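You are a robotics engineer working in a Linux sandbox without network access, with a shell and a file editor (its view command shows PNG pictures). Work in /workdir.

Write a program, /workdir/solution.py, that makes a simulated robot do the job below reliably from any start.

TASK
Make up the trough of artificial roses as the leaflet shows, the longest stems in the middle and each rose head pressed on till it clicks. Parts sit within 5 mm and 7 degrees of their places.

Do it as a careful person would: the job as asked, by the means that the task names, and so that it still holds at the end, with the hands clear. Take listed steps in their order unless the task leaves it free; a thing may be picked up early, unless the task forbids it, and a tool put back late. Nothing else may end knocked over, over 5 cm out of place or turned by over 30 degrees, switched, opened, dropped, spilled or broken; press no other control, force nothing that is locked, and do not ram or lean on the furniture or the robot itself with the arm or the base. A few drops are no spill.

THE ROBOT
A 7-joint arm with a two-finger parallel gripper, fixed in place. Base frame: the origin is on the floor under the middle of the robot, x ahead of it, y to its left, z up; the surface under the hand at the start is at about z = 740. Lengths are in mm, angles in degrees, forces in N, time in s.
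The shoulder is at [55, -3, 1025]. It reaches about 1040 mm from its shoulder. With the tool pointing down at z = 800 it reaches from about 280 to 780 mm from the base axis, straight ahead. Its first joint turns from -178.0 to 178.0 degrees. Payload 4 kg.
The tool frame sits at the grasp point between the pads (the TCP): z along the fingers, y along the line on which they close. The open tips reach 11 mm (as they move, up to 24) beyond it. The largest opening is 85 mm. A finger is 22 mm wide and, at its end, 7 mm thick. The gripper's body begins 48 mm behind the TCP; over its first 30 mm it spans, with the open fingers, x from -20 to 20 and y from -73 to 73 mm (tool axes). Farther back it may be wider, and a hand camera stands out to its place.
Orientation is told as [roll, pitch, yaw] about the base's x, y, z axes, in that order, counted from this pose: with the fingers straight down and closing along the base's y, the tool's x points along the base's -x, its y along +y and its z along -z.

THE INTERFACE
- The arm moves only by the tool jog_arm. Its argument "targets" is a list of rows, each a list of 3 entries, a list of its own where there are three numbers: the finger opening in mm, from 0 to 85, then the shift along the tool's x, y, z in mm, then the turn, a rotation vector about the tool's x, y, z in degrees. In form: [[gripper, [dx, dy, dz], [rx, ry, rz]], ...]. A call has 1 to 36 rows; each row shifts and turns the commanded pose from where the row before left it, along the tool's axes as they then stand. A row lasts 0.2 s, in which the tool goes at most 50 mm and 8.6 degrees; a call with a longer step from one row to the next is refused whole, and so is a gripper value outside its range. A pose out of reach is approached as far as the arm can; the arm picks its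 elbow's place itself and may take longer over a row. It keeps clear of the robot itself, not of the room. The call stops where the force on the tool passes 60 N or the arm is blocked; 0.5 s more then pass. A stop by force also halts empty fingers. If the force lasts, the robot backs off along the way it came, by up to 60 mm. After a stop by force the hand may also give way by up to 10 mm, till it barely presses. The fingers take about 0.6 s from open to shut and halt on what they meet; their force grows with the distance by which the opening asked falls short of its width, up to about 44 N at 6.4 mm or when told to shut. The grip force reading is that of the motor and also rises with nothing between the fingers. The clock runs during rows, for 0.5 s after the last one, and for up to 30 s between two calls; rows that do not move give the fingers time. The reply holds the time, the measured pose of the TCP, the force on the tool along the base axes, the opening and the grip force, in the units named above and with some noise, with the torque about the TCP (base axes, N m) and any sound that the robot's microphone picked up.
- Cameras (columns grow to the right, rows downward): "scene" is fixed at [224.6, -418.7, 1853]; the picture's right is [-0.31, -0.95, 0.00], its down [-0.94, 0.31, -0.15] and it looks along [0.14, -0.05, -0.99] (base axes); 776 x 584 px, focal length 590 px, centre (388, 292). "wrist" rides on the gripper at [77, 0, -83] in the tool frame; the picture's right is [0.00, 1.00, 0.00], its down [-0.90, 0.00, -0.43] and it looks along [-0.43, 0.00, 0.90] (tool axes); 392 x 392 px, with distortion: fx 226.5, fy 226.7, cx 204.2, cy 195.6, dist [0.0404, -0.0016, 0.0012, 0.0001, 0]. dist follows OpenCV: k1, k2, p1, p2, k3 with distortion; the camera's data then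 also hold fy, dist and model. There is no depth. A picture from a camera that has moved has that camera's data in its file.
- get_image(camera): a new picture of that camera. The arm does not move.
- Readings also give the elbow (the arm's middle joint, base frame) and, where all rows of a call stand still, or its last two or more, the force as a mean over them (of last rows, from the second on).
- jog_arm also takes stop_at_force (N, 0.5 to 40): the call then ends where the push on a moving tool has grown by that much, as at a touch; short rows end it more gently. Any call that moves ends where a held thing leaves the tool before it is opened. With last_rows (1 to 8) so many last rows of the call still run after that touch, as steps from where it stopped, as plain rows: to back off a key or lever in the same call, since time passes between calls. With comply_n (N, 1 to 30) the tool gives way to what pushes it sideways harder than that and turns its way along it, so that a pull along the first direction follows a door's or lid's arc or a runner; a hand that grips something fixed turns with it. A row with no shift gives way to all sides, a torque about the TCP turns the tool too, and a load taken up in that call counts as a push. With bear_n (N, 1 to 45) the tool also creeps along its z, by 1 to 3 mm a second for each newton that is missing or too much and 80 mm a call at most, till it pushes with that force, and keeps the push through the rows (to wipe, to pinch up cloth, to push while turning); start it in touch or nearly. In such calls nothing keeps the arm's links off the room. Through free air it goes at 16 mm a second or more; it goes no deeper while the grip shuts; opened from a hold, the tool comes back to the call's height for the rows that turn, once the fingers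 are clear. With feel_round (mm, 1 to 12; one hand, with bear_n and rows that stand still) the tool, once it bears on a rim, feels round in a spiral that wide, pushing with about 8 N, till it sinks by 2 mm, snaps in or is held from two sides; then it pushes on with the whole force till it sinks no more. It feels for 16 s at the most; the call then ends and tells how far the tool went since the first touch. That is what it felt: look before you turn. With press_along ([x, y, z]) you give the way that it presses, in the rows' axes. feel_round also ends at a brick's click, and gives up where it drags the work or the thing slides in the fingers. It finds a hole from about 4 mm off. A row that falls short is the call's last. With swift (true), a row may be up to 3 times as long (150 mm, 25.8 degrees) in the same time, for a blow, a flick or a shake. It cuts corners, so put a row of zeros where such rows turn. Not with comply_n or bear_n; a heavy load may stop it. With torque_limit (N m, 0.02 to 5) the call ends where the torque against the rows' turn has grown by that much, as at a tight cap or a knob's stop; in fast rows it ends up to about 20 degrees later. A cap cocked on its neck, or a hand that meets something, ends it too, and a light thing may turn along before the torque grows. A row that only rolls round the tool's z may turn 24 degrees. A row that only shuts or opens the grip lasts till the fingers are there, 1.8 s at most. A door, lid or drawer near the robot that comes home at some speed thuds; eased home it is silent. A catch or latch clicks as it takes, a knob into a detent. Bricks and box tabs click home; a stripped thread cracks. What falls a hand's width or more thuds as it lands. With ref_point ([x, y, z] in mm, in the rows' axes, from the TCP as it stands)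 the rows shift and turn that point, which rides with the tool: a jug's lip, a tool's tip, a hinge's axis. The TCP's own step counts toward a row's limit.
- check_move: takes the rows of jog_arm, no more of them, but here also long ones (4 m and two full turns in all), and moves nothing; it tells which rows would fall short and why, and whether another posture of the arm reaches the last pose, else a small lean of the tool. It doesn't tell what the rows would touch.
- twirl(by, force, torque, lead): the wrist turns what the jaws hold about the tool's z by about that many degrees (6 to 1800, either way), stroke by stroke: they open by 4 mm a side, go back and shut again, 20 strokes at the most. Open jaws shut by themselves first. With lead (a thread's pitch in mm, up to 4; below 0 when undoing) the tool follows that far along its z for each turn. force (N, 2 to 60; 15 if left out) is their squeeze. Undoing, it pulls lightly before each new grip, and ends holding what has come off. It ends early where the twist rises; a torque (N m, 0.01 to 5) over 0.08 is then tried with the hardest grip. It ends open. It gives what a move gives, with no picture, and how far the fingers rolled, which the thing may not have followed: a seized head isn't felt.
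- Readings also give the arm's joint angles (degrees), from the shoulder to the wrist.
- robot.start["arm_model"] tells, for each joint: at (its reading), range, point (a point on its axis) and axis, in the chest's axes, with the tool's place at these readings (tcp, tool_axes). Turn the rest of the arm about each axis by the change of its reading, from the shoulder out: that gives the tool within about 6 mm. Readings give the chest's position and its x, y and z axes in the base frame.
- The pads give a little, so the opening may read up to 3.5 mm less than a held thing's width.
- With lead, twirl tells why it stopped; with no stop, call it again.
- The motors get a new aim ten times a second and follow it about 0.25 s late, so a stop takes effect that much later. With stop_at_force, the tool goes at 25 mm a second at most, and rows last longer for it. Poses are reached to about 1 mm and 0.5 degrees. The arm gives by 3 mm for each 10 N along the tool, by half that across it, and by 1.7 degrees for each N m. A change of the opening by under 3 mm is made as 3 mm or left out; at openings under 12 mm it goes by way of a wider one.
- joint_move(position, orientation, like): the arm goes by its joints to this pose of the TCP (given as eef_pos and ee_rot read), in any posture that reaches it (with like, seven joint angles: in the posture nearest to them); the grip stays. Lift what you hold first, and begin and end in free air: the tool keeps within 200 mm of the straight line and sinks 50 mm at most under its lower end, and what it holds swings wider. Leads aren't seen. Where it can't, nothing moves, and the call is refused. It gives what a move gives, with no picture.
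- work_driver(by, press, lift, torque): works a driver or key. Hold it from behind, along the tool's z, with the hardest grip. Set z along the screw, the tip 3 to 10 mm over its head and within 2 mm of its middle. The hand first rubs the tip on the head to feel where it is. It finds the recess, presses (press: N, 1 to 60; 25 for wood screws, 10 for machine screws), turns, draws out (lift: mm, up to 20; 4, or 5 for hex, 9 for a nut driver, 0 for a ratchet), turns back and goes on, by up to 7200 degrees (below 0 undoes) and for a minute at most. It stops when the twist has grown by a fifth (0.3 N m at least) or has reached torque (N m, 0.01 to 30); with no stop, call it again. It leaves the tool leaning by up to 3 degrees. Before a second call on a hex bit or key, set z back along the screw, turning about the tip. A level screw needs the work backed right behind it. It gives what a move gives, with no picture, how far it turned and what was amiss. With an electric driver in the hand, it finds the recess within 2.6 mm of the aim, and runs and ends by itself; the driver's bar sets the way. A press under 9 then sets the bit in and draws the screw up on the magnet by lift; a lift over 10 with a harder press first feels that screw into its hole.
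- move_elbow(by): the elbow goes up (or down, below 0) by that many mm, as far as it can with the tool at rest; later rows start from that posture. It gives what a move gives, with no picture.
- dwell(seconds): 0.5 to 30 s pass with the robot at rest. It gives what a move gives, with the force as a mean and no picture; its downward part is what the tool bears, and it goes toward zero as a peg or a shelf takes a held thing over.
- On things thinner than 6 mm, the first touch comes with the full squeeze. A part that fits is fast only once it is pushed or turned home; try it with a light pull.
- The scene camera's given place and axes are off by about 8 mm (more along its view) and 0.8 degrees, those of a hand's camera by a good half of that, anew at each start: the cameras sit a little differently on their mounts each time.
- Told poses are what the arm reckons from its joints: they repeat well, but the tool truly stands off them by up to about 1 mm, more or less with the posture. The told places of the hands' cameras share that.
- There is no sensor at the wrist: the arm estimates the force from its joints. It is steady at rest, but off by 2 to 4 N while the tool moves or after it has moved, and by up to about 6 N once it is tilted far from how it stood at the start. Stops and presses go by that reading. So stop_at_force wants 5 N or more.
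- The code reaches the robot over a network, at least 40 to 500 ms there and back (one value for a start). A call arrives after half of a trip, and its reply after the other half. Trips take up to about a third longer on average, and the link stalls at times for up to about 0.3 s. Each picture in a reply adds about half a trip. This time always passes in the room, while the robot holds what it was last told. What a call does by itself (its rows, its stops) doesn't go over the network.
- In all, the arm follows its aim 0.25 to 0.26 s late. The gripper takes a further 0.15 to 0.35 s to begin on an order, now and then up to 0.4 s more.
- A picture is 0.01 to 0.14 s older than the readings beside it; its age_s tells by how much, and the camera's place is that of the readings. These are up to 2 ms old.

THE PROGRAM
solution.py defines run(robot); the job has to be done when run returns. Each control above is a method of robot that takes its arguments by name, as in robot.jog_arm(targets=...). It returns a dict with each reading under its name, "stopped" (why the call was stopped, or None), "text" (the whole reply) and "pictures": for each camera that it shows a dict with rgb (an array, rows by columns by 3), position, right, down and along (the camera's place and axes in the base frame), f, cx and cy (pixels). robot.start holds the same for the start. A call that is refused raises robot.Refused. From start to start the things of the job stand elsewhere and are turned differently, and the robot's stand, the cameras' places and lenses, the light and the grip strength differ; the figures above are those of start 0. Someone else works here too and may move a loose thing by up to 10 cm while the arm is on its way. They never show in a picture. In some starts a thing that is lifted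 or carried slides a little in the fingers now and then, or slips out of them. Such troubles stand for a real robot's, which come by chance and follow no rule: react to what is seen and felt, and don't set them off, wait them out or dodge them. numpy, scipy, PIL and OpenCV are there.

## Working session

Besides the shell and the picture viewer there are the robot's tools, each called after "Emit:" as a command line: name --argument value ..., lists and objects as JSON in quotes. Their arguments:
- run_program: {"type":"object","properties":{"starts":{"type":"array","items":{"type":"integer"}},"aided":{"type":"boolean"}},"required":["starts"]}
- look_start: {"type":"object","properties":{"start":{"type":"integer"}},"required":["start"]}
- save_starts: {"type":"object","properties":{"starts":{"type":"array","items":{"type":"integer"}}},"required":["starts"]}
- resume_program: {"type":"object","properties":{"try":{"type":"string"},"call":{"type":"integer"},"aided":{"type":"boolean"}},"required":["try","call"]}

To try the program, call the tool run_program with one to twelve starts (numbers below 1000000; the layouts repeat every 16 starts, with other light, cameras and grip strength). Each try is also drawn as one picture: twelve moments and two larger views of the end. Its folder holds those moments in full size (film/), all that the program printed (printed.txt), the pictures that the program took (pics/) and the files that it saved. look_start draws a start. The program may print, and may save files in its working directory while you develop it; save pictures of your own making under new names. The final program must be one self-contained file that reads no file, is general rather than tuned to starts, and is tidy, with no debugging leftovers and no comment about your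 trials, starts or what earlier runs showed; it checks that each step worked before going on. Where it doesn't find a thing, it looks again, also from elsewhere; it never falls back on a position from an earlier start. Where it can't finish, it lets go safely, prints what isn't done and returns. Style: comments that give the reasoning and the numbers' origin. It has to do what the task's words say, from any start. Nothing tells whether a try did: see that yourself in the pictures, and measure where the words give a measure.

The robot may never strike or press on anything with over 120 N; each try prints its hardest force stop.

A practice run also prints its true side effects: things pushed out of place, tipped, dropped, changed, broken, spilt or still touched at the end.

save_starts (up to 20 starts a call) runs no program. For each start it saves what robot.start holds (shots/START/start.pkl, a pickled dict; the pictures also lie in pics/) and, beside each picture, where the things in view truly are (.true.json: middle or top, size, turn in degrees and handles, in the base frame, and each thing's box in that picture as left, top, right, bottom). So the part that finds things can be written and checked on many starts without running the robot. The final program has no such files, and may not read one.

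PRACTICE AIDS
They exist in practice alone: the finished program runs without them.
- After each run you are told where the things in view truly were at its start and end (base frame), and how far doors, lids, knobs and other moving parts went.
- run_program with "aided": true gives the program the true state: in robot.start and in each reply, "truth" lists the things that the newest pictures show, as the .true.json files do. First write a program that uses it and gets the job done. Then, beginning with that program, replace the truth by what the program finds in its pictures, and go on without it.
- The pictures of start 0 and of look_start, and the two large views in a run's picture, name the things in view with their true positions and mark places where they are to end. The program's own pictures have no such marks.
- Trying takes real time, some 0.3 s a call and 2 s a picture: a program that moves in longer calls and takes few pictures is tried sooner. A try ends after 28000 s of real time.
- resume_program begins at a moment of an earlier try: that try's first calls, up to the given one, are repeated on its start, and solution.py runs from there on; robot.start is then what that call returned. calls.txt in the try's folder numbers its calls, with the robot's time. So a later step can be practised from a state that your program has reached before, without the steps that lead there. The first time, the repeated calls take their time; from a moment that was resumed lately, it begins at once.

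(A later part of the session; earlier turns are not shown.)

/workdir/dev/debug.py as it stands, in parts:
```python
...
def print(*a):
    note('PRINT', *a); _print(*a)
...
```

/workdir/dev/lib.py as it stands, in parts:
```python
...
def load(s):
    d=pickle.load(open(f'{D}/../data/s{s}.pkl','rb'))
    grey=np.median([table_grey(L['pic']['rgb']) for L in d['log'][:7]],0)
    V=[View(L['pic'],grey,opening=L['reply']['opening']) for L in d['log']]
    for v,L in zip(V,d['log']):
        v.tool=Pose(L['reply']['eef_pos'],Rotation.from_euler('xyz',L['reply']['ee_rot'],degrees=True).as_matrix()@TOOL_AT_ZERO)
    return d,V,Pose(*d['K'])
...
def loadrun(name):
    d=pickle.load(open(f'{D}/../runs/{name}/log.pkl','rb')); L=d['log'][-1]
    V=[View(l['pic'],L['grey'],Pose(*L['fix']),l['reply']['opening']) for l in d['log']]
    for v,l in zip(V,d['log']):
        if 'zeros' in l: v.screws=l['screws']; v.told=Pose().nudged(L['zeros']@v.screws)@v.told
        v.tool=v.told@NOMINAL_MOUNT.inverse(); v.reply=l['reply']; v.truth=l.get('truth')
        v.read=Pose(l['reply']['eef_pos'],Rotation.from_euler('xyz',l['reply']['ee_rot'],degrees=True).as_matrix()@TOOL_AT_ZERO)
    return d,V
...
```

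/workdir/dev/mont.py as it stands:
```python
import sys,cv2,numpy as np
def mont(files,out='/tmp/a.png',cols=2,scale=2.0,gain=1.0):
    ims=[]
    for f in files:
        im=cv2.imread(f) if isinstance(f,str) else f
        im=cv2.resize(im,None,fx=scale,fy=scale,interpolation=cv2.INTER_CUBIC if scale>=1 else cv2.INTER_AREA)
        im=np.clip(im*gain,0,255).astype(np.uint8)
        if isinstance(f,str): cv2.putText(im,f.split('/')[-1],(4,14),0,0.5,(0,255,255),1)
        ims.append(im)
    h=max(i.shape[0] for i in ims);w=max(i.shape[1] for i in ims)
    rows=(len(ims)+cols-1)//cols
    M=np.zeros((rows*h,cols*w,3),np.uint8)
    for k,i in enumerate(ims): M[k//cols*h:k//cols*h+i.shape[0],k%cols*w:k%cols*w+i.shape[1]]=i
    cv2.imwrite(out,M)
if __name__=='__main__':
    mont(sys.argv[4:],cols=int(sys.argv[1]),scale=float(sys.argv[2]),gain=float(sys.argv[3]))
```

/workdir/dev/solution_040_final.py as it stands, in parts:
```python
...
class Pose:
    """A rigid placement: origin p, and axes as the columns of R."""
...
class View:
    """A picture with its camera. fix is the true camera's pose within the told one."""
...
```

```bash
cd /workdir && sed -n '/^class Stem/,/^class Head/p' dev/parts/50_things.py; ls runs/040_start154/pics | head -30; cat runs/040_start154/pics/$(ls runs/040_start154/pics | grep json | sed -n 5p)
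```

```text
class Stem:
    """Its pose is its foot, with z along it and x toward one of the three leaves."""

    NAMES = {125: "short stem", 155: "medium stem", 185: "long stem"}
    RADIUS, PIN = 3.5, 10                       # the pin on top is 10 long and 4.4 thick
    WIDTH, OPENINGS = 7, (34, 22)
    BLUR, PIVOTS = 1, (0,)
    LOOK = (270, (35, 48, 60))

    def __init__(self, pose, length):
        self.pose, self.length, self.screens = pose, length, []
        self.name, self.planted = self.NAMES[length], False

    @property
    def top(self):
        return self.pose((0, 0, self.length))

    @staticmethod
    def rib(radius, spin):
        """A point on a leaf's middle rib: they leave the shaft 52 above the foot and end 23 out."""
        return radius * heading(spin) + (50 + 1.52 * radius) * UP

    def shapes(self):
        leaves = [Rod(self.pose(self.rib(8, a)), self.pose(self.rib(19, a)), 7) for a in (0, 120, 240)]
        return [Rod(self.pose((0, 0, self.RADIUS)), self.top - 2 * self.pose.z, self.RADIUS)] + leaves

    def balls(self):
        shaft = [(0, 0, z, self.RADIUS) for z in np.arange(self.RADIUS, self.length - 2, 7)]
        return np.array(shaft + [(*self.rib(r, a), 7) for r in (8, 13, 18) for a in (0, 120, 240)])

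    def edges(self, view, reach):
        """Both sides of the bare shaft, and its two ends, where no other green lies behind them."""
        sight = unit(self.pose.local(view.pose.p) - self.length / 2 * UP)
        side = unit(np.cross(sight, UP))
        ahead = np.cross(side, sight)
        shoulder = self.length - self.PIN
        sizes = [(z, self.RADIUS) for z in np.r_[5:49:4, 90:shoulder - 1:4]]
        if self.planted:                        # then only its upper end shows, but from close by
            sizes = [(z, self.RADIUS) for z in range(86, shoulder, 2)] + [(shoulder + z, 2.2) for z in range(3, 9)]
        rows = [[z * UP + s * radius * side, UP, s * side] for z, radius in sizes for s in (-1, 1)]
        rows += [[2.7 * (UP - ahead), side, -ahead], [(self.length - 2.4) * UP + 2 * ahead, side, ahead]] * 3
        outline = np.moveaxis(np.array(rows), 1, 0)
        points = self.pose(outline[0])
        here, normal = view.normals(points, outline[1] @ self.pose.R.T, outline[2] @ self.pose.R.T)
        bare = ~view.at(view.mask("green"), here + (reach + 2) * normal, True)
        bare &= ~hidden(points, view.pose.p, view.screens + self.screens + self.shapes()[1:])
        return [Edges(view, self.pose, view.greenness, outline[:, bare], reach, 0.006)]

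    @classmethod
    def along(cls, witnesses, line, hole_floor):
        """The stem that best explains the pictures along the z of the pose line, and its score in mm.

        The shaft counts by its length where it is seen, and against where it is not. The leaves
        tell which end is the foot. An upright stem has its foot hidden, at hole_floor(place).
        """
        heights, spins = np.arange(-240, 241, 2.0), np.arange(0, 120, 8)
        blade = np.array([cls.rib(r, 0) + w * half * EY for r, half in ((6, 6), (10, 9), (14, 9), (18, 6), (22, 1))
                          for w in (-1, 0, 1)])
        blades = np.array([np.vstack([blade @ turn(UP, spin + a).T for a in (0, 120, 240)]) for spin in spins])
        places = line(heights[:, None] * UP)
        shaft = np.r_[0, np.cumsum(2 * witnesses.presence(places) - 0.2)]
        guesses = []
        for way, length in itertools.product((1, -1), cls.NAMES):
            scores = way * (shaft[np.clip(np.arange(len(heights)) + way * (length // 2), 0, len(heights))] - shaft[:-1])
            if abs(line.z[2]) > 0.9:
                scores -= 500 * ((way * line.z[2] < 0) | (np.abs(places[:, 2] - hole_floor(line.p)) > 2))
            guesses += [(scores[k], line.nudged((0, 0, heights[k], 90 - 90 * way, 0, 0)), length)
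                        for k in np.argsort(-scores)[:12]]
        best = (None, -np.inf)
        for score, pose, length in guesses:
            if score > max(guess[0] for guess in guesses) - 40:
                leaves = 80 * witnesses.support(pose(blades)).mean(axis=1) - 40
                if score + leaves.max() > best[1]:
                    best = (cls(pose @ Pose(R=turn(UP, spins[leaves.argmax()])), length), score + leaves.max())
        if abs(line.z[2]) > 0.9:
            best[0].pose.p[2] = hole_floor(line.p)
        return best

    def landmarks(self):
        return self.pose([(0, 0, z) for z in (40, 100, self.length - 5)])

    def tips(self):
        return self.pose([(x, y, 0) for x, y in ((-6, 0), (6, 0), (0, -6), (0, 6))])

    def grips(self):
        """Grips on the bare shaft over the leaves, and their costs."""
        if self.pose.z[2] > 0.9:
            # A slight lean lets the camera see the foot past the leaves.
            return [(grip_at((0, 0, self.length - 14), spin, lean), abs(lean - 15))
                    for spin in range(0, 360, 15) for lean in (0, 15, 30)]
        # A lying stem is met halfway: the tool leans as much now as it will when the stem stands.
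        grips = [(grip, cost + 0.6 * abs(angle(grip.z, -UP) - 45))
                 for grip, cost in grips_across(self, np.arange(self.length - 14, 95, -10),
                                                (32, 45, 58, 70), (13, 9, 5))]
        # The foot has to show in the picture, which reaches 41 degrees from its middle.
        return [(grip, cost) for grip, cost in grips if angle(-(grip @ NOMINAL_MOUNT).p, (grip @ NOMINAL_MOUNT).z) < 36]

    def holds(self):
        """Grips that do for shifting it: under the leaves too."""
        heights = np.r_[24, 37, np.arange(self.length - 14, 95, -20)]
        return either_way(self, grips_across(self, heights, (55, 72, 90, 108, 125), (13, 9, 5)))

    def lying(self):
        """Its axes when it lies on two leaves and an end: the foot, or for a long stem the heavier top."""
        upper = max((heading(a) for a in (0, 120, 240)), key=lambda leaf: self.pose.R[2] @ leaf)
        z = unit(level(self.pose.z)) + (-0.11 if self.length > 160 else 0.15) * UP
        return axes(z, UP) @ axes(UP, upper).T

    def refine(self, views, reaches=(6, 4, 3, 2, 2)):
        """Fits it to the pictures; an upright one keeps its height, which its hole gives."""
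        return fit(self, views, reaches, (8, 8, 0.3 if self.pose.z[2] > 0.9 else 8, 6, 6, 0.001))

    def refine_lean(self, views, hole):
        """Fits one that stands in the hole with that bottom.

        A slight jolt swings it by its 2 degrees of play, so every lean is tried first: at the right
        one, the shaft is greener than what lies beside it.
        """
        pivot = Pose(hole + Block.HOLE_DEPTH / 2 * UP)
        ways = unit(grid(*[np.radians(np.arange(-2.75, 2.8, 0.25))] * 2, [1]).reshape(-1, 3))
        heights = np.arange(90, self.length - 2, 2)[:, None]
        radii = np.where(heights < self.length - self.PIN, self.RADIUS, 2.2)
        shafts, scores = pivot.p + ways[:, None] * (heights - Block.HOLE_DEPTH / 2), 0
        for view in views:
            sides = np.multiply.outer((-1, 1), unit(np.cross(hole - view.pose.p, UP)))[:, None, None]
            seen = ~hidden(hole + heights * UP, view.pose.p, view.screens + self.screens)
            inner, outer = (view.at(view.greenness, view.project(shafts + sides * (radii + by))) for by in (-1.3, 1.3))
            scores += (np.clip(inner - outer, -0.05, 0.05) * seen).sum(axis=(0, 2))
        way = ways[scores.argmax()]
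        self.pose, self.planted = Pose(pivot.p - Block.HOLE_DEPTH / 2 * way, axes(way, self.pose.x)), True
        fit(self, views, (3, 3, 2, 2), (1, 1, 0.3, 1.5, 1.5, 0.001), pivot)
        return agreement_from_two_sides(self, views, 18)

    @staticmethod
    def traces(witnesses, table, solids):
        """Points outside the solids at which the pictures agree on a stem's green."""
        points = []
        for view in witnesses.views:
            rays = view.rays(np.argwhere(view.mask("stem"))[::2, ::-1])
            tried = (view.pose.p + rays[:, None] * np.arange(90, 750, 2.5)[:, None]).reshape(-1, 3)
            tried = tried[(tried[:, 2] > table - 5) & (tried[:, 2] < table + 240)]
            points.append(tried[witnesses.presence(tried) > 0])
        points = 2.0 * np.unique(np.rint(np.vstack(points) / 2), axis=0)
        return points[distance(solids, points) > 5]

    @classmethod
    def find(cls, views, table, hole_floor, solids, known, rng):
        """The stems other than the known ones, and green points left over; solids are the other things."""
        witnesses = Witnesses(views, "stem", table + 55)
        points = cls.traces(witnesses, table, solids)
        stems, misses = list(known), 0
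        while misses < 8:
            for stem in stems:
                witnesses.explain(stem.pose(stem.balls()[:, :3]), 1.3 * stem.balls()[:, 3])
            points = points[witnesses.presence(points, 3) > 0]
            if len(points) < 20:
                break
            line = first = longest_line(points, rng)
            for reaches in ((5, 4, 3), (4, 3), (3, 2)):
                stem, score = cls.along(witnesses, line, hole_floor)
                stem.screens = solids + shapes_of(stems) + [Slab(stem.pose.p[2] + 24)] * int(stem.pose.z[2] > 0.9)
                agreed = stem.refine(views, reaches)
                line = stem.pose.nudged((0, 0, stem.length / 2, 0, 0, 0))
            if score > 0.4 * stem.length and agreed > 0.66:
                stems.append(stem)
            else:
                misses += 1
                points = points[Rod(first((0, 0, -90)), first((0, 0, 90)), 3).distance(points) > 0]
        return stems[len(known):], points


def longest_line(points, rng):
    """A pose whose z runs through the points for as long as can be, with its origin amid them."""
    best = (0, Pose(points[0]))
    sample = points[rng.permutation(len(points))[:2500]]
    for a in sample[rng.integers(len(sample), size=60)]:
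        near = sample[norm(sample - a) < 190] - a
        ends = near[norm(near) > 45]
        if len(ends) == 0:
            continue
        ways = unit(ends[rng.integers(len(ends), size=40)])
        along = ways @ near.T
        on_line = np.sum(near ** 2, axis=1) - along ** 2 < 3 ** 2
        filled = np.zeros((len(ways), 80), bool)
        filled[np.nonzero(on_line)[0], np.int32(along[on_line] / 5 + 40)] = True
        # The best unbroken stretch: a gap takes twice its length off.
        total = np.cumsum(np.where(filled, 1, -2), axis=1)
        stretch = (total - np.minimum.accumulate(total, axis=1)).max(axis=1)
        k = stretch.argmax()
        if stretch[k] > best[0]:
            best = (stretch[k], Pose(a + np.median(along[k, on_line[k]]) * ways[k], axes(ways[k], UP)))
    line, reach = best[1], 2.5 * best[0] + 20
    # That line may cut through leaves at a slant: draw it to the middles of slices, the slimmest above all.
    for radius in (12, 12, 10, 10, 8, 8):
        local = line.local(points)
        local = local[(norm(local[:, :2]) < radius) & (np.abs(local[:, 2]) < reach)]
        slices = np.unique(np.rint(local[:, 2] / 6), return_inverse=True)[1]
        if slices.max(initial=0) > 5:
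            slope, offset = np.polyfit(local[:, 2], local[:, :2], 1, w=1 / np.bincount(slices)[slices].clip(60))
            line = line @ Pose((*offset, 0), axes((*slope, 1), EX))
    return line


class Head:
000_scene.json
000_scene.png
000_wrist.json
000_wrist.png
004_wrist.json
004_wrist.png
008_wrist.json
008_wrist.png
010_wrist.json
010_wrist.png
013_wrist.json
013_wrist.png
015_wrist.json
015_wrist.png
018_wrist.json
018_wrist.png
020_wrist.json
020_wrist.png
023_wrist.json
023_wrist.png
026_wrist.json
026_wrist.png
028_wrist.json
028_wrist.png
033_wrist.json
033_wrist.png
040_wrist.json
040_wrist.png
043_wrist.json
043_wrist.png
{"position": [476.5, -344.1, 1230.1], "right": [0.6243, -0.7689, 0.1379], "down": [-0.7794, -0.6012, 0.1762], "along": [-0.0526, -0.2175, -0.9747], "f": 226.5, "cx": 204.2, "cy": 195.6, "fy": 226.7, "dist": [0.0404, -0.0016, 0.0012, 0.0001, 0], "model": "radial", "age_s": 0.039}
```

```bash
cd /workdir && sed -n '/def run/,$p' dev/parts/60_job.py | tail -70; grep -n "def " dev/parts/60_job.py; cat dev/debug.py
```

```text
def run(robot):
    Job(robot).work()
10:def way_up(R):
15:def raised(poses, heights=(0, 5, 10)):
21:    def __init__(self, arm, eye, scene):
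27:    def _rate(self, tools, shapes, opening, width):
40:    def choose_end(self, thing, in_hand, ends):
46:    def choose_grip(self, thing, grips, ends, pose=None):
65:    def take(self, name, ends):
100:    def tumble(self, block):
123:    def _handy_places(self, thing, ends, most):
130:    def pick(self, thing, grips, ends):
161:    def _fills(self, thing):
165:    def _hold(self, in_hand):
169:    def sight(self, target, marks, end):
202:    def gauge(self, view, screens=()):
226:    def suppose(self, offset):
233:    def lower(self, path, force=7):
245:    def back_off(self, height):
248:    def lay(self, places):
259:    def put_back(self):
270:    def release(self):
279:    def right(self, head, end):
300:def spins(place, z=UP):
306:    def __init__(self, robot):
314:    def seat_block(self, bay):
317:        def ends():
339:    def plant_stem(self, hole):
360:    def press_head(self, hole):
380:        def push(height):
397:    def set_plumb(self, hole):
413:    def steps(self):
422:    def work(self):
446:def run(robot):


# ---- development hooks
import pickle, time, traceback, os
LOG = []; NOTES = []; _snap = Eye.snap; _run = run; TRUTH = {}; CALLS = [0]; TRACK = []
def note(*a):
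    NOTES.append(f"[{CALLS[0]}|p{len(LOG) - 1}] " + " ".join(str(x) for x in a))
class Counted:
    def __init__(self, robot):
        self.robot, self.start, self.Refused = robot, robot.start, robot.Refused
    def __getattr__(self, name):
        def call(**kw):
            reply = getattr(self.robot, name)(**kw); CALLS[0] += 1
            TRACK.append((CALLS[0], name, reply.get('truth'), {k: reply.get(k) for k in ('clock', 'eef_pos', 'ee_rot', 'opening', 'force', 'grip_force', 'wrist_torque', 'joint angles')}))
            if name == 'get_image': TRUTH['pic'] = reply
            elif reply['stopped'] or 'heard' in reply['text'] or name not in ('jog_arm', 'move_elbow'):
                note(name, reply['stopped'], np.round(reply['force']), reply['eef_pos'], reply['opening'], [l for l in reply['text'].splitlines() if l.startswith('heard')])
            return reply
        return call
def snap(self):
    view = _snap(self); reply = TRUTH['pic']
    LOG.append(dict(pic=reply["pictures"]["wrist"], reply={k: v for k, v in self.arm.reply.items() if k != 'pictures'},
                    truth=reply.get('truth'), fix=(self.fix.p, self.fix.R), grey=self.grey, zeros=self.arm.zeros, screws=view.screws))
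    view.n = len(LOG) - 1
    return view
Eye.snap = snap
def centre_of(th):
    return th.pose((0, 0, th.length / 2 if isinstance(th, Stem) else 22 if isinstance(th, Head) else -23 if isinstance(th, Trough) else 0))
def versus(th, truth=None):
    T = [t for t in truth or TRUTH.get('pic', {}).get('truth') or [] if th.name.split()[-1] in t['name']]
    if not T: return f"{th.name} {centre_of(th).round(1)} t{angle(th.pose.z, UP):.1f}"
    t = min(T, key=lambda t: norm(centre_of(th) - t['centre']))
    return f"{th.name}{'' if th.name in t['name'] else '!!' + t['name']} err{(centre_of(th) - t['centre']).round(1)} t{angle(th.pose.z, UP):.1f}/{t['tilt']}"
def state(things):
    return [(type(t).__name__, t.pose.p, t.pose.R, getattr(t, 'length', getattr(t, 'colour', None))) for t in things]
FITS = []
_measure = Scene.measure
def measure(self, thing, views, *a, **k):
    before = thing.pose
    FITS.append(dict(views=[v.n for v in views], before=state([thing]), scene=state([self.trough] + self.loose + self.placed)))
    try:
        q = _measure(self, thing, views, *a, **k)
    except Setback:
        note('measure FAILED', len(FITS) - 1, [v.n for v in views], versus(thing)); raise
    FITS[-1]['after'] = state([thing])
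    note('measure', len(FITS) - 1, [v.n for v in views], versus(thing), f'q{q:.2f} moved {norm(thing.pose.p - before.p):.1f}')
    return q
Scene.measure = measure
_survey = Scene.survey
def survey(self):
    try:
        _survey(self)
    finally:
        surveyed(self)
def surveyed(self):
    if not self.clutter: return
    truth = {(t['name'], *t['centre']): t for l in LOG[-25:] for t in l['truth'] or []}
    note('survey table', round(self.table, 1), 'zeros', self.arm.zeros.round(2), 'missing', self.missing(''), *['\n    ' + versus(t, list(truth.values())) for t in [self.trough] + self.loose])
    FITS.append(dict(survey=state([self.trough] + self.loose + self.placed), clutter=self.clutter[0].points, fixed=[(b.pose.p, b.pose.R, b.half) for b in self.fixed[1:]]))
Scene.survey = survey
_gauge = Hand.gauge
def gauge(self, view, *a):
    before = self.in_hand
    FITS.append(dict(views=[view.n], in_hand=(before.p, before.R), held=state([self.held]), scene=state([self.scene.trough] + self.scene.loose + self.scene.placed)))
    q = _gauge(self, view, *a)
    d = self.in_hand @ before.inverse()
    note('gauge', len(FITS) - 1, versus(self.held), f'q{q:.2f}', 'tip moved', (self.in_hand.p - before.p).round(1), Pose().turn_to(d).round(1))
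    return q
Hand.gauge = gauge
_lower = Hand.lower
def lower(self, end, *a, **k):
    left = _lower(self, end, *a, **k); note('lower left', round(left, 1), 'force', self.arm.force.round(1)); return left
Hand.lower = lower
_choose = Hand.choose_grip
def choose_grip(self, thing, grips, ends, pose=None):
    t = time.process_time(); r = _choose(self, thing, grips, ends, pose)
    if pose is None: note('grip', thing.name, np.round(r[0]), r[1] and (r[1].p.round(), round(angle(r[1].z, -UP))), r[2:], f'{time.process_time() - t:.1f}s')
    return r
Hand.choose_grip = choose_grip
def checkpoint(name):
    inner = getattr(Job, name)
    def step(self, place):
        sc = self.scene
        note('=====', name, place, 'clock', self.arm.reply['clock'])
        SAVES[CALLS[0]] = dict(step=(name, place), table=sc.table, trough=state([sc.trough]), loose=state(sc.loose), fix=(self.eye.fix.p, self.eye.fix.R), grey=self.eye.grey, zeros=self.arm.zeros,
            placed=[{k: state([v])[0] for k, v in d.items()} for d in (sc.blocks, sc.stems, sc.heads)], clutter=sc.clutter[0].points, berth=sc.berth[0].points,
            fixed=[(b.pose.p, b.pose.R, b.half) for b in sc.fixed[1:]], opening=self.arm.opening)
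        return inner(self, place)
    step.__name__ = name
    setattr(Job, name, step)
_lean = Scene.measure_lean
def lean(self, hole, views=()):
    n = len(LOG); stem = self.stems[hole]
    try: _lean(self, hole, views)
    finally:
        top = stem.pose((0, 0, stem.length + 11))
        note('lean', hole, [v.n for v in views], '+%d' % (len(LOG) - n), versus(stem), 'off', level(top - self.hole(hole)).round(1)[:2],
             [(np.subtract(t['centre'], top)).round(1)[:2].tolist() for t in LOG[-1]['truth'] or [] if 'head' in t['name'] and norm(np.subtract(t['centre'], top)) < 15])
Scene.measure_lean = lean
_confirm = Scene._shows_block
def confirm(self, thing, views, *a, **k):
    t = copy.copy(thing); q = _confirm(self, thing, views); t.screens = self.shapes(thing)
    note('confirm', [v.n for v in views], versus(thing), q, 'q%.2f' % t.refine(views), 'off', (t.pose.p - thing.pose.p).round(1)); return q
Scene._shows_block = confirm
_bloom = Scene._shows_bloom
def bloom(self, head, views):
    q = _bloom(self, head, views); note('bloom', [v.n for v in views], versus(head), q); return q
Scene._shows_bloom = bloom
_shows = Head.shows_in
def shows(self, view):
    disc = self.pose([radius * heading(a) + 28 * UP for radius in (0, 4, 8, 12) for a in range(0, 360, 15)])
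    b = view.unmasked() & ~view.mask("any") if self.colour == "white" else view.mask(self.colour)
    note('shows', self.colour, round(float(view.at(b, view.project(disc)).mean()), 2)); return _shows(self, view)
Head.shows_in = shows
_print = print
def print(*a):
    note('PRINT', *a); _print(*a)
def thing_of(s):
    k, p, R, x = s; P = Pose(p, R)
    return Trough(P) if k == 'Trough' else Block(P) if k == 'Block' else Stem(P, x) if k == 'Stem' else Head(P, x, 749.0)
def resumed(robot):
    name, call = open('/workdir/dev/resume.txt').read().split()
    old = pickle.load(open(f'/workdir/runs/{name}/log.pkl', 'rb')); S = old['saves'][int(call)]
    robot.start = {**old['start'], **robot.start, 'arm_model': old['start']['arm_model']}; CALLS[0] = int(call)
    job = Job(robot); sc = job.scene
    job.eye.fix, job.eye.grey = Pose(*S['fix']), S['grey']; job.arm.mount = NOMINAL_MOUNT @ job.eye.fix; job.arm.opening = S['opening']
    sc.table, sc.trough, sc.loose, sc.known = S['table'], thing_of(S['trough'][0]), [thing_of(x) for x in S['loose']], True
    sc.blocks, sc.stems, sc.heads = [{k: thing_of(v) for k, v in d.items()} for d in S['placed']]
    sc.clutter, sc.berth = [Cloud(S['clutter'], 4)], [Cloud(S['berth'], 20)]
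    job.arm.zeros = S.get('zeros', np.zeros(7)); job.arm.aim = job.arm.pose; sc.fence = [Outside(Box(sc.trough.pose, (1400, 1540, 4000)))]
    sc.fixed = [Slab(sc.table)] + [Box(Pose(p, R), 2 * h) for p, R, h in S['fixed']]; sc.board = sc.fixed[1]
    if os.path.exists('/workdir/dev/trial.py'):
        exec(open('/workdir/dev/trial.py').read(), globals() | dict(job=job))
    else:
        job.work()
SAVES = {}
_seat = Job.seat_block; TUMBLES = [None]
def seat_block(self, bay):
    if os.path.exists('/workdir/dev/tumble.txt'):
        if TUMBLES[0] is None: TUMBLES[0] = 1 + int(abs(self.arm.robot.start['eef_pos'][0]) * 10) % 2; note('TUMBLES', TUMBLES)
        if TUMBLES[0]:
            TUMBLES[0] -= 1
            blocks = [b for b in self.scene.loose if isinstance(b, Block)]
            b = min(blocks, key=lambda b: norm(b.pose.p) + 1000 * (b.pose.z[2] > 0.7))
            b.pose = b.pose.nudged((0, 0, 0, 180, 0, 0)); self.hand.tumble(b); self.arm.grip(OPEN); self.scene.known = False
            return
    _seat(self, bay)
    if os.path.exists('/workdir/dev/tumble.txt') and len(self.scene.blocks) == 2: self.steps = lambda: []
Job.seat_block = seat_block
# practice only: open the fingers in mid-carry, to test the recovery
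DROPS = dict(plan=None, rows=None, count={})
_follow, _pick = Arm.follow, Hand.pick
def pick(self, thing, *a):
    if os.path.exists('/workdir/dev/drop.txt'):
        if DROPS['plan'] is None:
            seed, *kinds = open('/workdir/dev/drop.txt').read().split()
            DROPS['rng'] = rng = np.random.default_rng([int(seed), int(abs(self.arm.robot.start['eef_pos'][0]) * 10)])
            DROPS['plan'] = {(k, int(n)) for k in set(kinds) for n in rng.choice(2 if k == 'Block' else 6, kinds.count(k), replace=False)}
        kind = type(thing).__name__; n = DROPS['count'][kind] = DROPS['count'].get(kind, -1) + 1
        if (kind, n) in DROPS['plan']: DROPS['rows'] = int(DROPS['rng'].integers(5, 24)); DROPS['width'] = thing.WIDTH
    return _pick(self, thing, *a)
def follow(self, poses, **options):
    if DROPS['rows'] is None or self.load is None or options or len(poses) < 2: return _follow(self, poses, **options)
    if DROPS['rows'] > len(poses):
        DROPS['rows'] -= len(poses); return _follow(self, poses)
    _follow(self, poses[:DROPS['rows']]); DROPS['rows'] = None
    self.opening = DROPS['width'] + 6.0; _follow(self, [self.aim] * 5)
    note('DROPPED at', self.aim.p.round(), [(t['name'], t['centre'], t['tilt']) for t in self.robot.get_image(camera='wrist')['truth'] if t.get('tilt', 0) > 10])
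    return 'DROPPED'
Hand.pick, Arm.follow = pick, follow
for _n in ('seat_block', 'plant_stem', 'press_head', 'set_plumb'): checkpoint(_n)
def run(robot):
    t = time.process_time(); w = time.time()
    try:
        robot = Counted(robot)
        resumed(robot) if robot.start['clock'] > 0 else _run(robot)
    except Exception:
        print('CRASH', traceback.format_exc()[-420:])
    pickle.dump(dict(log=LOG, start=robot.start, fits=FITS, saves=SAVES, track=TRACK), open('log.pkl', 'wb'))
    open('notes.txt', 'w').write('\n'.join(NOTES) + '\n')
    print('pics', len(LOG), 'calls', CALLS[0], 'cpu', round(time.process_time() - t), 'wall', round(time.time() - w), 'clock', LOG and LOG[-1]['reply']['clock'])
```

```bash
cd /workdir && cat > /tmp/cmp154.py <<'E'
import sys; sys.path.insert(0,'/workdir/dev')
from lib import *
import json
d,V=loadrun('041_start154')
fs=sorted(glob.glob('/workdir/runs/040_start154/pics/*_wrist.json'))[1:]
for i,f in enumerate(fs[:60]):
    j=json.load(open(f)); l=d['log'][i]['pic']
    print(i,os.path.basename(f),j['position'],np.round(j['along'],2),j['age_s'],'| 041',np.round(l['position'],1))
print(d['log'][-1]['fix'],d['log'][-1]['zeros'],d['log'][-1]['grey'])
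for t in d['start']['truth']: print(t['name'],t['centre'],t.get('tilt'))
E
python3 /tmp/cmp154.py; head -40 runs/041_start154/notes.txt
```

```text
0 004_wrist.json [479.7, -255.2, 1251.9] [ 0.41  0.16 -0.9 ] 0.025 | 041 [ 480.3 -256.2 1252.3]
1 008_wrist.json [522.3, -341.2, 1229.7] [-0.05 -0.22 -0.97] 0.025 | 041 [ 521.8 -340.8 1228.8]
2 010_wrist.json [476.5, -344.1, 1230.1] [-0.05 -0.22 -0.97] 0.039 | 041 [ 476.5 -342.4 1229.6]
3 013_wrist.json [520.8, -296.1, 1229.1] [-0.05 -0.22 -0.97] 0.043 | 041 [ 519.3 -295.7 1228.6]
4 015_wrist.json [558.1, -202.7, 1229.3] [-0.29  0.31 -0.91] 0.036 | 041 [ 558.6 -203.6 1229.2]
5 018_wrist.json [516.8, -221.3, 1228.8] [-0.29  0.31 -0.91] 0.03 | 041 [ 517.4 -222.8 1229.8]
6 020_wrist.json [539.5, -162.1, 1229.2] [-0.29  0.31 -0.91] 0.034 | 041 [ 539.8 -162.4 1228.5]
7 023_wrist.json [538.8, 37.1, 1229.9] [-0.03  0.52 -0.85] 0.035 | 041 [ 538.    36.4 1229.8]
8 026_wrist.json [516.0, -2.0, 1229.8] [-0.03  0.52 -0.85] 0.029 | 041 [ 515.4   -2.4 1229.4]
9 028_wrist.json [500.0, 60.0, 1229.9] [-0.03  0.52 -0.85] 0.031 | 041 [ 499.6   59.5 1230.1]
10 033_wrist.json [493.5, 143.3, 1194.2] [ 0.03 -0.2  -0.98] 0.043 | 041 [ 493.4  143.  1194. ]
11 040_wrist.json [411.6, -314.6, 1194.4] [ 0.3   0.5  -0.81] 0.022 | 041 [ 414.5 -316.3 1193.4]
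12 043_wrist.json [579.4, -346.0, 1192.9] [-0.15  0.56 -0.82] 0.052 | 041 [ 579.3 -346.7 1193.3]
13 046_wrist.json [615.5, -46.1, 1120.6] [-0.39  0.59 -0.7 ] 0.041 | 041 [ 603.   -42.8 1120.7]
14 051_wrist.json [521.1, 365.9, 1169.0] [-0.12 -0.54 -0.83] 0.03 | 041 [ 511.1  368.  1170.8]
15 057_wrist.json [243.5, 263.3, 1121.9] [ 0.67 -0.18 -0.72] 0.051 | 041 [ 231.4  265.5 1120.7]
16 067_wrist.json [362.4, -42.5, 1124.4] [ 0.29  0.54 -0.79] 0.055 | 041 [ 349.9  -40.1 1125.2]
17 072_wrist.json [492.1, -353.8, 1020.6] [ 0.06  0.88 -0.48] 0.033 | 041 [ 471.7 -292.7 1132.9]
18 076_wrist.json [491.5, -354.5, 1020.5] [ 0.06  0.88 -0.48] 0.046 | 041 [ 426.3 -294.6 1133.4]
19 081_wrist.json [604.8, 224.5, 1149.9] [-0.53 -0.18 -0.83] 0.054 | 041 [ 470.1 -247.5 1132.1]
20 086_wrist.json [295.8, 384.8, 1104.4] [ 0.26 -0.82 -0.51] 0.038 | 041 [ 416.1 -353.3 1125.2]
21 092_wrist.json [172.6, 158.7, 1099.2] [ 0.66  0.07 -0.75] 0.043 | 041 [ 370.3 -351.8 1124.8]
22 096_wrist.json [172.7, 158.9, 1098.4] [ 0.66  0.07 -0.75] 0.023 | 041 [ 417.4 -307.9 1125.2]
23 1005_wrist.json [535.4, -395.0, 893.8] [-0.77 -0.   -0.64] 0.026 | 041 [ 309.5 -386.5 1125.9]
24 1012_wrist.json [514.1, 15.9, 1060.1] [-0.39 -0.67 -0.63] 0.049 | 041 [ 263.8 -385.4 1125.6]
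25 1014_wrist.json [592.2, -37.7, 1060.0] [-0.38 -0.67 -0.63] 0.044 | 041 [ 311.9 -341.  1125.7]
26 1016_wrist.json [590.3, 18.1, 1052.7] [-0.38 -0.67 -0.64] 0.049 | 041 [ 268.3 -384.4 1002.4]
27 1028_wrist.json [582.2, -38.9, 1231.1] [-0.31 -0.25 -0.92] 0.034 | 041 [ 461.3 -229.4  974.5]
28 1032_wrist.json [399.5, -100.6, 859.3] [-0.12 -0.96 -0.24] 0.034 | 041 [ 314.5 -130.   884.7]
29 1037_wrist.json [557.2, -305.5, 888.2] [-0.86 -0.02 -0.51] 0.023 | 041 [ 528.  -388.9  884.5]
30 1040_wrist.json [457.3, -320.9, 895.2] [-0.77  0.01 -0.63] 0.039 | 041 [ 571.1  -56.1 1001.7]
31 1047_wrist.json [467.7, -56.2, 1059.2] [ 0.   -0.78 -0.63] 0.053 | 041 [ 407.7  139.7 1001.8]
32 1049_wrist.json [586.1, -43.6, 1059.8] [ 0.   -0.77 -0.64] 0.053 | 041 [425.4 -82.1 936.3]
33 1051_wrist.json [535.1, -19.7, 1051.2] [ 0.   -0.77 -0.63] 0.028 | 041 [585.6 -73.  979.2]
34 1063_wrist.json [550.0, -72.6, 1229.3] [-0.21 -0.47 -0.86] 0.039 | 041 [ 509.2 -147.1  980.7]
35 1067_wrist.json [422.3, -178.6, 993.8] [ 0.25  0.84 -0.47] 0.03 | 041 [ 518.9 -107.1  950.7]
36 106_wrist.json [470.9, -293.3, 1123.7] [-0.16 -0.21 -0.96] 0.035 | 041 [ 536.3 -100.1  914.8]
37 1075_wrist.json [355.9, 180.0, 991.7] [ 0.77 -0.56 -0.32] 0.035 | 041 [ 520.8 -110.9 1042.8]
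38 1080_wrist.json [532.2, 99.9, 1059.3] [ 0.02 -0.4  -0.91] 0.036 | 041 [ 563.1  115.2 1016. ]
39 1089_wrist.json [494.8, 260.4, 991.7] [ 0.18 -0.88 -0.44] 0.055 | 041 [ 603.5  -57.3 1003.7]
40 108_wrist.json [425.9, -294.0, 1124.1] [-0.16 -0.21 -0.96] 0.033 | 041 [ 514.8 -287.5 1000.4]
41 1093_wrist.json [313.2, 105.9, 992.9] [ 0.85 -0.25 -0.46] 0.035 | 041 [ 628.3 -272.   936.1]
42 1096_wrist.json [354.6, 127.4, 1004.0] [ 0.8  -0.44 -0.4 ] 0.035 | 041 [ 536.4 -174.4  979.1]
43 1099_wrist.json [640.7, 151.9, 1050.7] [-0.42 -0.65 -0.63] 0.039 | 041 [ 584.1 -227.4  979.3]
44 1103_wrist.json [544.2, 53.4, 1087.1] [-0.02 -0.43 -0.9 ] 0.023 | 041 [ 518.2 -245.9  963.1]
45 110_wrist.json [468.6, -248.6, 1123.3] [-0.16 -0.21 -0.96] 0.051 | 041 [ 536.3 -253.6  913.4]
46 1113_wrist.json [420.5, 232.2, 993.0] [ 0.48 -0.76 -0.44] 0.043 | 041 [ 521.6 -264.  1042.9]
47 1115_wrist.json [642.9, 201.5, 1040.4] [-0.42 -0.66 -0.62] 0.04 | 041 [ 564.9  -37.4 1015.8]
48 1118_wrist.json [643.4, 150.2, 1050.4] [-0.42 -0.66 -0.63] 0.033 | 041 [387.6 -38.6 974. ]
49 1121_wrist.json [424.7, 182.8, 1003.7] [ 0.35 -0.91 -0.21] 0.035 | 041 [573.5 114.1 972.4]
50 1123_wrist.json [422.5, 131.2, 1012.8] [ 0.45 -0.87 -0.18] 0.025 | 041 [442.1 164.1 974.3]
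51 1127_wrist.json [657.7, 128.9, 1016.4] [-0.49 -0.73 -0.47] 0.039 | 041 [ 516.3  -12.4 1007.4]
52 1129_wrist.json [641.1, 46.4, 1062.1] [-0.54 -0.63 -0.56] 0.023 | 041 [ 496.5  -87.6 1001.4]
53 1133_wrist.json [419.7, 78.8, 1010.6] [ 0.64 -0.74 -0.22] 0.053 | 041 [469.6 -39.5 992.8]
54 1136_wrist.json [354.4, -28.3, 1003.0] [ 0.8  -0.4  -0.45] 0.034 | 041 [ 354.8 -119.7  995.5]
55 1145_wrist.json [359.5, -330.7, 1005.2] [ 0.61  0.59 -0.52] 0.032 | 041 [ 576.5 -204.3  992.3]
56 1147_wrist.json [360.1, -382.8, 995.1] [ 0.61  0.59 -0.53] 0.051 | 041 [465.7 -87.7 974. ]
57 1154_wrist.json [354.0, -79.9, 994.1] [ 0.71 -0.51 -0.48] 0.037 | 041 [231.2 -83.5 975.2]
58 1159_wrist.json [422.1, -96.3, 1266.2] [ 0.35 -0.18 -0.92] 0.054 | 041 [432.3 168.9 973.9]
59 115_wrist.json [503.7, 162.7, 1159.7] [-0.51 -0.11 -0.85] 0.04 | 041 [ 490.4 -255.2 1005.2]
(array([-2.34146859,  3.12172148,  1.72002046]), array([[ 0.99996956,  0.00225192,  0.00747027],
       [-0.00226168,  0.9999966 ,  0.00129789],
       [-0.00746732, -0.00131475,  0.99997125]])) [-0.00010517  0.01862749 -0.01267752  0.02107592  0.00210295  0.02741269
  0.00112828] [120.62138 131.59082 141.88344]
moss block [432.0, -5.0, 774.0] 0
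moss block [628.0, -195.0, 774.0] 0
short stem [354.0, 195.0, 815.0] 0
medium stem [432.0, 196.0, 831.0] 2
long stem [633.0, 169.0, 764.0] 101
long stem [431.0, 121.0, 846.0] 2
medium stem [512.0, 196.0, 831.0] 2
short stem [354.0, 120.0, 815.0] 0
yellow rose head [430.0, -320.0, 787.0] 0
pink rose head [510.0, -395.0, 787.0] 0
white rose head [350.0, -320.0, 787.0] 0
white rose head [430.0, -395.0, 787.0] 0
pink rose head [350.0, -395.0, 787.0] 0
yellow rose head [510.0, -320.0, 787.0] 0
flower trough [537.0, -100.0, 772.0] 0
flower kit board [485.0, -100.0, 758.0] 0
[92|p29] measure 0 [26, 27, 28, 29] white rose head err[0.3 0.3 0.6] t0.0/0 q0.86 moved 16.4
[92|p29] survey table 740.6 zeros [-0.    0.02 -0.01  0.02  0.    0.03  0.  ] missing [] 
    trough err[ 0.3 -0.5  0.6] t0.0/0 
    moss block err[ 2.   0.1 -2.8] t4.7/0 
    moss block err[-0.3  0.3 -0. ] t1.2/0 
    long stem err[-0.5 -0.9 -2.8] t101.8/101 
    medium stem err[-3.7 -0.6 -0. ] t2.0/2 
    long stem err[-3.2 -0.3  0.1] t1.7/2 
    medium stem err[-3.7 -0.8  0.1] t2.2/2 
    short stem err[-3.6 -0.8  1. ] t0.2/0 
    short stem err[-3.4 -0.5  1. ] t0.6/0 
    pink rose head err[-0.6 -1.6  0.6] t0.0/0 
    yellow rose head err[ 1.1 -1.4  0.6] t0.0/0 
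    pink rose head err[-0.7 -1.9  0.6] t0.0/0 
    white rose head err[ 2.  -4.7  0.6] t0.0/0 
    yellow rose head err[2.6 2.4 0.6] t0.0/0 
    white rose head err[0.3 0.3 0.6] t0.0/0
[92|p29] ===== seat_block 0 clock 127.6
[92|p29] grip moss block 12.0 (array([ 0.,  0., 29.]), 0) (60,) 0.1s
[92|p29] grip moss block 7.0 (array([ 0.,  0., 29.]), 0) (72,) 0.1s
[99|p31] measure 2 [30, 31] moss block err[ 0.1 -0.3  0. ] t0.0/0 q0.78 moved 0.7
[99|p31] grip moss block 9.0 (array([ 0.,  0., 29.]), 0) (72,) 0.1s
[103|p32] measure 3 [30, 31, 32, 32, 32] moss block err[ 0.2 -0.   0.3] t0.0/0 q0.86 moved 0.4
[110|p33] gauge 4 moss block err[ 0.1  0.8 -0.9] t0.4/0 q0.76 tip moved [-0.6 -0.   1.5] [ 0.  -0.3  0. ]
[113|p34] gauge 5 moss block err[ 0.5  0.5 -0.2] t0.2/0 q0.95 tip moved [-0.  -0.1 -0. ] [-0.1 -0.1 -0. ]
[113|p34] measure 6 [33, 34] trough err[0.4 0.1 0.3] t0.0/0 q1.00 moved 0.7
[117|p35] lower left -0.3 force [ 1.1 -0.1 -0.1]
[118|p36] gauge 7 moss block err[ 0.4  0.9 -1. ] t0.1/0 q0.91 tip moved [-0.   0.1  0.2] [-0.2 -0.  -0. ]
[129|p38] measure 8 [37, 38] trough err[-0.   0.1  0.5] t0.0/0 q0.99 moved 0.5
[129|p38] confirm [37, 38] moss block err[1.  0.2 0.5] t0.0/0 True q0.97 off [-0.4 -0.9 -1.2]
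[129|p38] ===== seat_block 1 clock 185.4
[129|p38] grip moss block 12.0 (array([ 0.,  0., 29.]), 0) (60,) 0.1s
[134|p40] measure 9 [39, 40] moss block err[-0.1  0.2  0.1] t0.0/0 q0.75 moved 3.6
[134|p40] grip moss block 0.0 (array([ 0.,  0., 29.]), 0) (72,) 0.1s
[137|p41] measure 10 [39, 40, 41, 41, 41] moss block err[ 0.1  0.1 -0.2] t0.0/0 q0.87 moved 0.4
[143|p42] gauge 11 moss block err[ 0.9  0.6 -0.4] t0.5/0 q0.90 tip moved [-0.6  0.   1. ] [-0.1 -0.3  0. ]
[145|p43] gauge 12 moss block err[ 0.2 -0.  -0.6] t0.2/0 q0.79 tip moved [-0.   0.2 -0.1] [-0.  -0.  -0.1]
[145|p43] measure 13 [42, 43] trough err[0.3 0.2 0.4] t0.0/0 q0.80 moved 0.4
[149|p44] lower left -0.6 force [-0.6 -0.6  1.1]
[150|p45] gauge 14 moss block err[ 0.6 -0.6 -1.2] t0.8/0 q0.83 tip moved [ 0.7 -0.2  0.9] [0.1 1.  0.2]
```

```bash
cd /workdir && cat > /tmp/rep154.py <<'E'
import sys; sys.path.insert(0,'/workdir/dev')
from lib import *
import json,re
from PIL import Image
d,V41=loadrun('041_start154'); L=d['log'][-1]
def pics(run):
    fs=sorted(glob.glob(f'/workdir/runs/{run}/pics/*_wrist.json'),key=lambda f:int(os.path.basename(f).split('_')[0]))[1:]
    out=[]
    for f in fs:
        j=json.load(open(f)); j['rgb']=np.array(Image.open(f[:-4]+'png').convert('RGB')); j['n']=int(os.path.basename(f).split('_')[0]); out.append(j)
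    return out
P=pics('040_start154')
V=[View(p,L['grey'],Pose(*L['fix']),85.2) for p in P[:130]]
if __name__=='__main__':
    for i,p in enumerate(P[:130]): print(i,p['n'],p['position'],np.round(p['along'],2))
E
python3 /tmp/rep154.py; cat dev/mont.py
```

```text
0 4 [479.7, -255.2, 1251.9] [ 0.41  0.16 -0.9 ]
1 8 [522.3, -341.2, 1229.7] [-0.05 -0.22 -0.97]
2 10 [476.5, -344.1, 1230.1] [-0.05 -0.22 -0.97]
3 13 [520.8, -296.1, 1229.1] [-0.05 -0.22 -0.97]
4 15 [558.1, -202.7, 1229.3] [-0.29  0.31 -0.91]
5 18 [516.8, -221.3, 1228.8] [-0.29  0.31 -0.91]
6 20 [539.5, -162.1, 1229.2] [-0.29  0.31 -0.91]
7 23 [538.8, 37.1, 1229.9] [-0.03  0.52 -0.85]
8 26 [516.0, -2.0, 1229.8] [-0.03  0.52 -0.85]
9 28 [500.0, 60.0, 1229.9] [-0.03  0.52 -0.85]
10 33 [493.5, 143.3, 1194.2] [ 0.03 -0.2  -0.98]
11 40 [411.6, -314.6, 1194.4] [ 0.3   0.5  -0.81]
12 43 [579.4, -346.0, 1192.9] [-0.15  0.56 -0.82]
13 46 [615.5, -46.1, 1120.6] [-0.39  0.59 -0.7 ]
14 51 [521.1, 365.9, 1169.0] [-0.12 -0.54 -0.83]
15 57 [243.5, 263.3, 1121.9] [ 0.67 -0.18 -0.72]
16 67 [362.4, -42.5, 1124.4] [ 0.29  0.54 -0.79]
17 72 [492.1, -353.8, 1020.6] [ 0.06  0.88 -0.48]
18 76 [491.5, -354.5, 1020.5] [ 0.06  0.88 -0.48]
19 81 [604.8, 224.5, 1149.9] [-0.53 -0.18 -0.83]
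20 86 [295.8, 384.8, 1104.4] [ 0.26 -0.82 -0.51]
21 92 [172.6, 158.7, 1099.2] [ 0.66  0.07 -0.75]
22 96 [172.7, 158.9, 1098.4] [ 0.66  0.07 -0.75]
23 106 [470.9, -293.3, 1123.7] [-0.16 -0.21 -0.96]
24 108 [425.9, -294.0, 1124.1] [-0.16 -0.21 -0.96]
25 110 [468.6, -248.6, 1123.3] [-0.16 -0.21 -0.96]
26 115 [503.7, 162.7, 1159.7] [-0.51 -0.11 -0.85]
27 117 [485.8, 120.8, 1160.0] [-0.51 -0.11 -0.85]
28 119 [462.3, 180.7, 1159.9] [-0.51 -0.11 -0.85]
29 122 [493.9, 159.0, 1161.1] [-0.36  0.3  -0.89]
30 124 [481.9, 115.1, 1160.6] [-0.36  0.3  -0.88]
31 126 [451.0, 171.4, 1161.2] [-0.36  0.3  -0.89]
32 129 [554.7, 111.5, 1035.9] [-0.21  0.43 -0.88]
33 134 [436.2, 327.4, 1007.3] [ 0.25 -0.57 -0.78]
34 140 [408.7, 35.9, 885.6] [ 0.68  0.64 -0.35]
35 147 [688.5, 131.1, 883.2] [-0.82  0.29 -0.5 ]
36 151 [409.2, 36.3, 886.0] [ 0.68  0.64 -0.35]
37 156 [688.9, 132.0, 883.1] [-0.82  0.28 -0.5 ]
38 161 [409.0, 35.4, 887.3] [ 0.68  0.64 -0.36]
39 164 [538.2, -5.9, 856.3] [ 0.03  0.99 -0.16]
40 167 [423.3, -7.4, 1002.1] [-0.14  0.8  -0.59]
41 172 [426.4, 247.9, 1004.0] [-0.54 -0.3  -0.78]
42 176 [530.2, 54.2, 884.5] [-0.84  0.47 -0.28]
43 181 [312.1, -81.0, 857.4] [ 0.26  0.93 -0.26]
44 187 [533.3, 58.3, 883.2] [-0.93  0.05 -0.35]
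45 192 [387.1, -83.2, 855.2] [-0.25  0.93 -0.26]
46 196 [533.9, 58.2, 882.4] [-0.93  0.05 -0.35]
47 201 [450.1, 286.4, 886.4] [-0.68 -0.64 -0.36]
48 207 [730.7, -531.2, 1004.8] [ 0.06 -0.06 -1.  ]
49 209 [661.8, -644.6, 973.4] [ 0.58  0.28 -0.76]
50 213 [593.5, -589.8, 846.6] [ 0.99  0.11 -0.13]
51 215 [607.1, -515.6, 847.9] [ 0.88 -0.46 -0.13]
52 217 [592.6, -589.2, 846.1] [ 0.99 -0.   -0.1 ]
53 219 [607.8, -515.9, 846.2] [ 0.89 -0.45 -0.12]
54 221 [592.4, -588.7, 847.2] [ 0.99 -0.   -0.11]
55 225 [607.4, -515.2, 846.9] [ 0.88 -0.46 -0.12]
56 236 [239.3, 287.2, 1012.3] [ 0.31 -0.51 -0.8 ]
57 240 [443.0, 156.0, 1037.4] [-0.43  0.21 -0.88]
58 244 [451.9, 360.2, 884.7] [-0.45 -0.74 -0.5 ]
59 247 [319.1, 400.4, 856.7] [ 0.16 -0.91 -0.37]
60 254 [452.5, -65.5, 1252.5] [ 0.26 -0.24 -0.94]
61 259 [535.0, -302.7, 1232.3] [ 0.03 -0.21 -0.98]
62 261 [491.1, -309.9, 1231.9] [ 0.03 -0.2  -0.98]
63 263 [529.3, -257.7, 1233.0] [ 0.03 -0.21 -0.98]
64 265 [563.5, -205.3, 1230.0] [-0.28  0.31 -0.91]
65 267 [521.7, -224.9, 1229.2] [-0.28  0.31 -0.91]
66 269 [545.3, -163.8, 1230.8] [-0.28  0.31 -0.91]
67 273 [481.2, 202.2, 1231.5] [ 0.  0. -1.]
68 275 [468.9, 159.0, 1231.3] [ 0.  0. -1.]
69 277 [438.0, 214.8, 1231.6] [ 0.  0. -1.]
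70 280 [398.0, 317.9, 1147.9] [ 0.06 -0.38 -0.92]
71 284 [522.4, -33.1, 1144.2] [-0.07  0.55 -0.83]
72 286 [673.7, 87.3, 1144.9] [-0.53  0.17 -0.83]
73 289 [540.0, 406.6, 1099.8] [-0.17 -0.68 -0.71]
74 295 [99.6, 243.8, 1094.5] [ 0.66 -0.17 -0.74]
75 298 [86.2, 154.8, 1095.1] [ 0.66  0.07 -0.75]
76 310 [300.5, -88.2, 1101.9] [ 0.08  0.62 -0.78]
77 313 [300.5, -89.6, 1100.0] [ 0.08  0.62 -0.78]
78 318 [404.0, -513.9, 1103.3] [ 0.02  0.5  -0.86]
79 321 [236.1, -490.8, 1053.9] [ 0.43  0.71 -0.56]
80 323 [381.1, -412.6, 1124.5] [-0.17  0.03 -0.99]
81 325 [336.9, -403.2, 1125.2] [-0.17  0.02 -0.99]
82 327 [390.5, -369.5, 1124.2] [-0.17  0.03 -0.99]
83 330 [396.9, -424.2, 1124.9] [-0.07  0.47 -0.88]
84 332 [351.9, -421.5, 1125.0] [-0.07  0.47 -0.88]
85 334 [399.5, -377.9, 1124.6] [-0.07  0.46 -0.88]
86 339 [452.4, -67.5, 1254.6] [ 0.26 -0.24 -0.94]
87 342 [445.5, -340.2, 1206.1] [ 0.05 -0.12 -0.99]
88 344 [401.2, -339.8, 1206.8] [ 0.05 -0.12 -0.99]
89 346 [444.8, -296.6, 1205.7] [ 0.06 -0.11 -0.99]
90 348 [486.0, -266.3, 1203.9] [-0.08  0.53 -0.84]
91 350 [443.6, -280.9, 1204.0] [-0.08  0.53 -0.84]
92 353 [470.6, -223.8, 1204.0] [-0.07  0.53 -0.85]
93 357 [538.9, 33.6, 1228.9] [-0.02  0.53 -0.85]
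94 359 [516.7, -4.4, 1228.8] [-0.02  0.53 -0.85]
95 361 [500.0, 56.9, 1228.5] [-0.02  0.52 -0.85]
96 364 [516.5, -16.1, 1158.3] [-0.04  0.66 -0.75]
97 369 [393.8, 335.9, 1160.8] [ 0.18 -0.42 -0.89]
98 372 [248.0, 259.1, 1116.1] [ 0.58 -0.21 -0.78]
99 377 [635.5, 295.0, 1157.5] [-0.45 -0.32 -0.83]
100 382 [294.9, -87.7, 1089.9] [ 0.19  0.65 -0.74]
101 384 [212.8, -56.9, 1090.9] [ 0.4   0.54 -0.74]
102 393 [168.4, 323.9, 1082.8] [ 0.25 -0.66 -0.71]
103 398 [601.9, 71.4, 1076.6] [-0.68  0.24 -0.69]
104 402 [492.4, 378.1, 1086.6] [-0.39 -0.6  -0.7 ]
105 410 [105.7, 153.8, 1084.9] [ 0.68  0.07 -0.73]
106 420 [479.7, -292.0, 1130.9] [-0.16 -0.22 -0.96]
107 422 [434.9, -294.1, 1130.7] [-0.16 -0.22 -0.96]
108 424 [477.2, -248.9, 1131.3] [-0.16 -0.22 -0.96]
109 428 [453.1, -66.0, 1252.8] [ 0.26 -0.24 -0.94]
110 431 [529.2, -339.8, 1231.4] [-0.06 -0.21 -0.98]
111 433 [484.1, -343.2, 1231.1] [-0.06 -0.21 -0.97]
112 435 [526.6, -293.7, 1231.4] [-0.06 -0.21 -0.97]
113 437 [562.2, -207.0, 1229.7] [-0.29  0.32 -0.91]
114 439 [521.5, -225.8, 1229.2] [-0.28  0.32 -0.91]
115 441 [543.9, -165.3, 1230.3] [-0.29  0.31 -0.91]
116 446 [538.6, 33.7, 1229.7] [-0.02  0.52 -0.85]
117 448 [515.0, -5.4, 1229.2] [-0.02  0.52 -0.85]
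118 450 [500.6, 57.7, 1230.1] [-0.02  0.52 -0.85]
119 454 [503.2, -10.5, 1173.5] [-0.04  0.66 -0.75]
120 458 [380.4, 342.7, 1177.7] [ 0.19 -0.41 -0.89]
121 461 [236.7, 264.1, 1130.7] [ 0.58 -0.21 -0.79]
122 467 [654.9, 112.5, 1172.6] [-0.53  0.18 -0.83]
123 471 [484.2, -309.5, 1125.7] [-0.21 -0.17 -0.96]
124 473 [440.1, -310.6, 1124.7] [-0.22 -0.17 -0.96]
125 475 [482.2, -264.4, 1125.9] [-0.22 -0.18 -0.96]
126 477 [403.6, -353.1, 1125.0] [-0.43  0.29 -0.85]
127 479 [358.4, -350.9, 1124.6] [-0.43  0.29 -0.85]
128 482 [405.9, -308.0, 1125.2] [-0.43  0.29 -0.85]
129 484 [587.7, -272.5, 1030.7] [-0.09  0.5  -0.86]
import sys,cv2,numpy as np
def mont(files,out='/tmp/a.png',cols=2,scale=2.0,gain=1.0):
    ims=[]
    for f in files:
        im=cv2.imread(f) if isinstance(f,str) else f
        im=cv2.resize(im,None,fx=scale,fy=scale,interpolation=cv2.INTER_CUBIC if scale>=1 else cv2.INTER_AREA)
        im=np.clip(im*gain,0,255).astype(np.uint8)
        if isinstance(f,str): cv2.putText(im,f.split('/')[-1],(4,14),0,0.5,(0,255,255),1)
        ims.append(im)
    h=max(i.shape[0] for i in ims);w=max(i.shape[1] for i in ims)
    rows=(len(ims)+cols-1)//cols
    M=np.zeros((rows*h,cols*w,3),np.uint8)
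    for k,i in enumerate(ims): M[k//cols*h:k//cols*h+i.shape[0],k%cols*w:k%cols*w+i.shape[1]]=i
    cv2.imwrite(out,M)
if __name__=='__main__':
    mont(sys.argv[4:],cols=int(sys.argv[1]),scale=float(sys.argv[2]),gain=float(sys.argv[3]))
```

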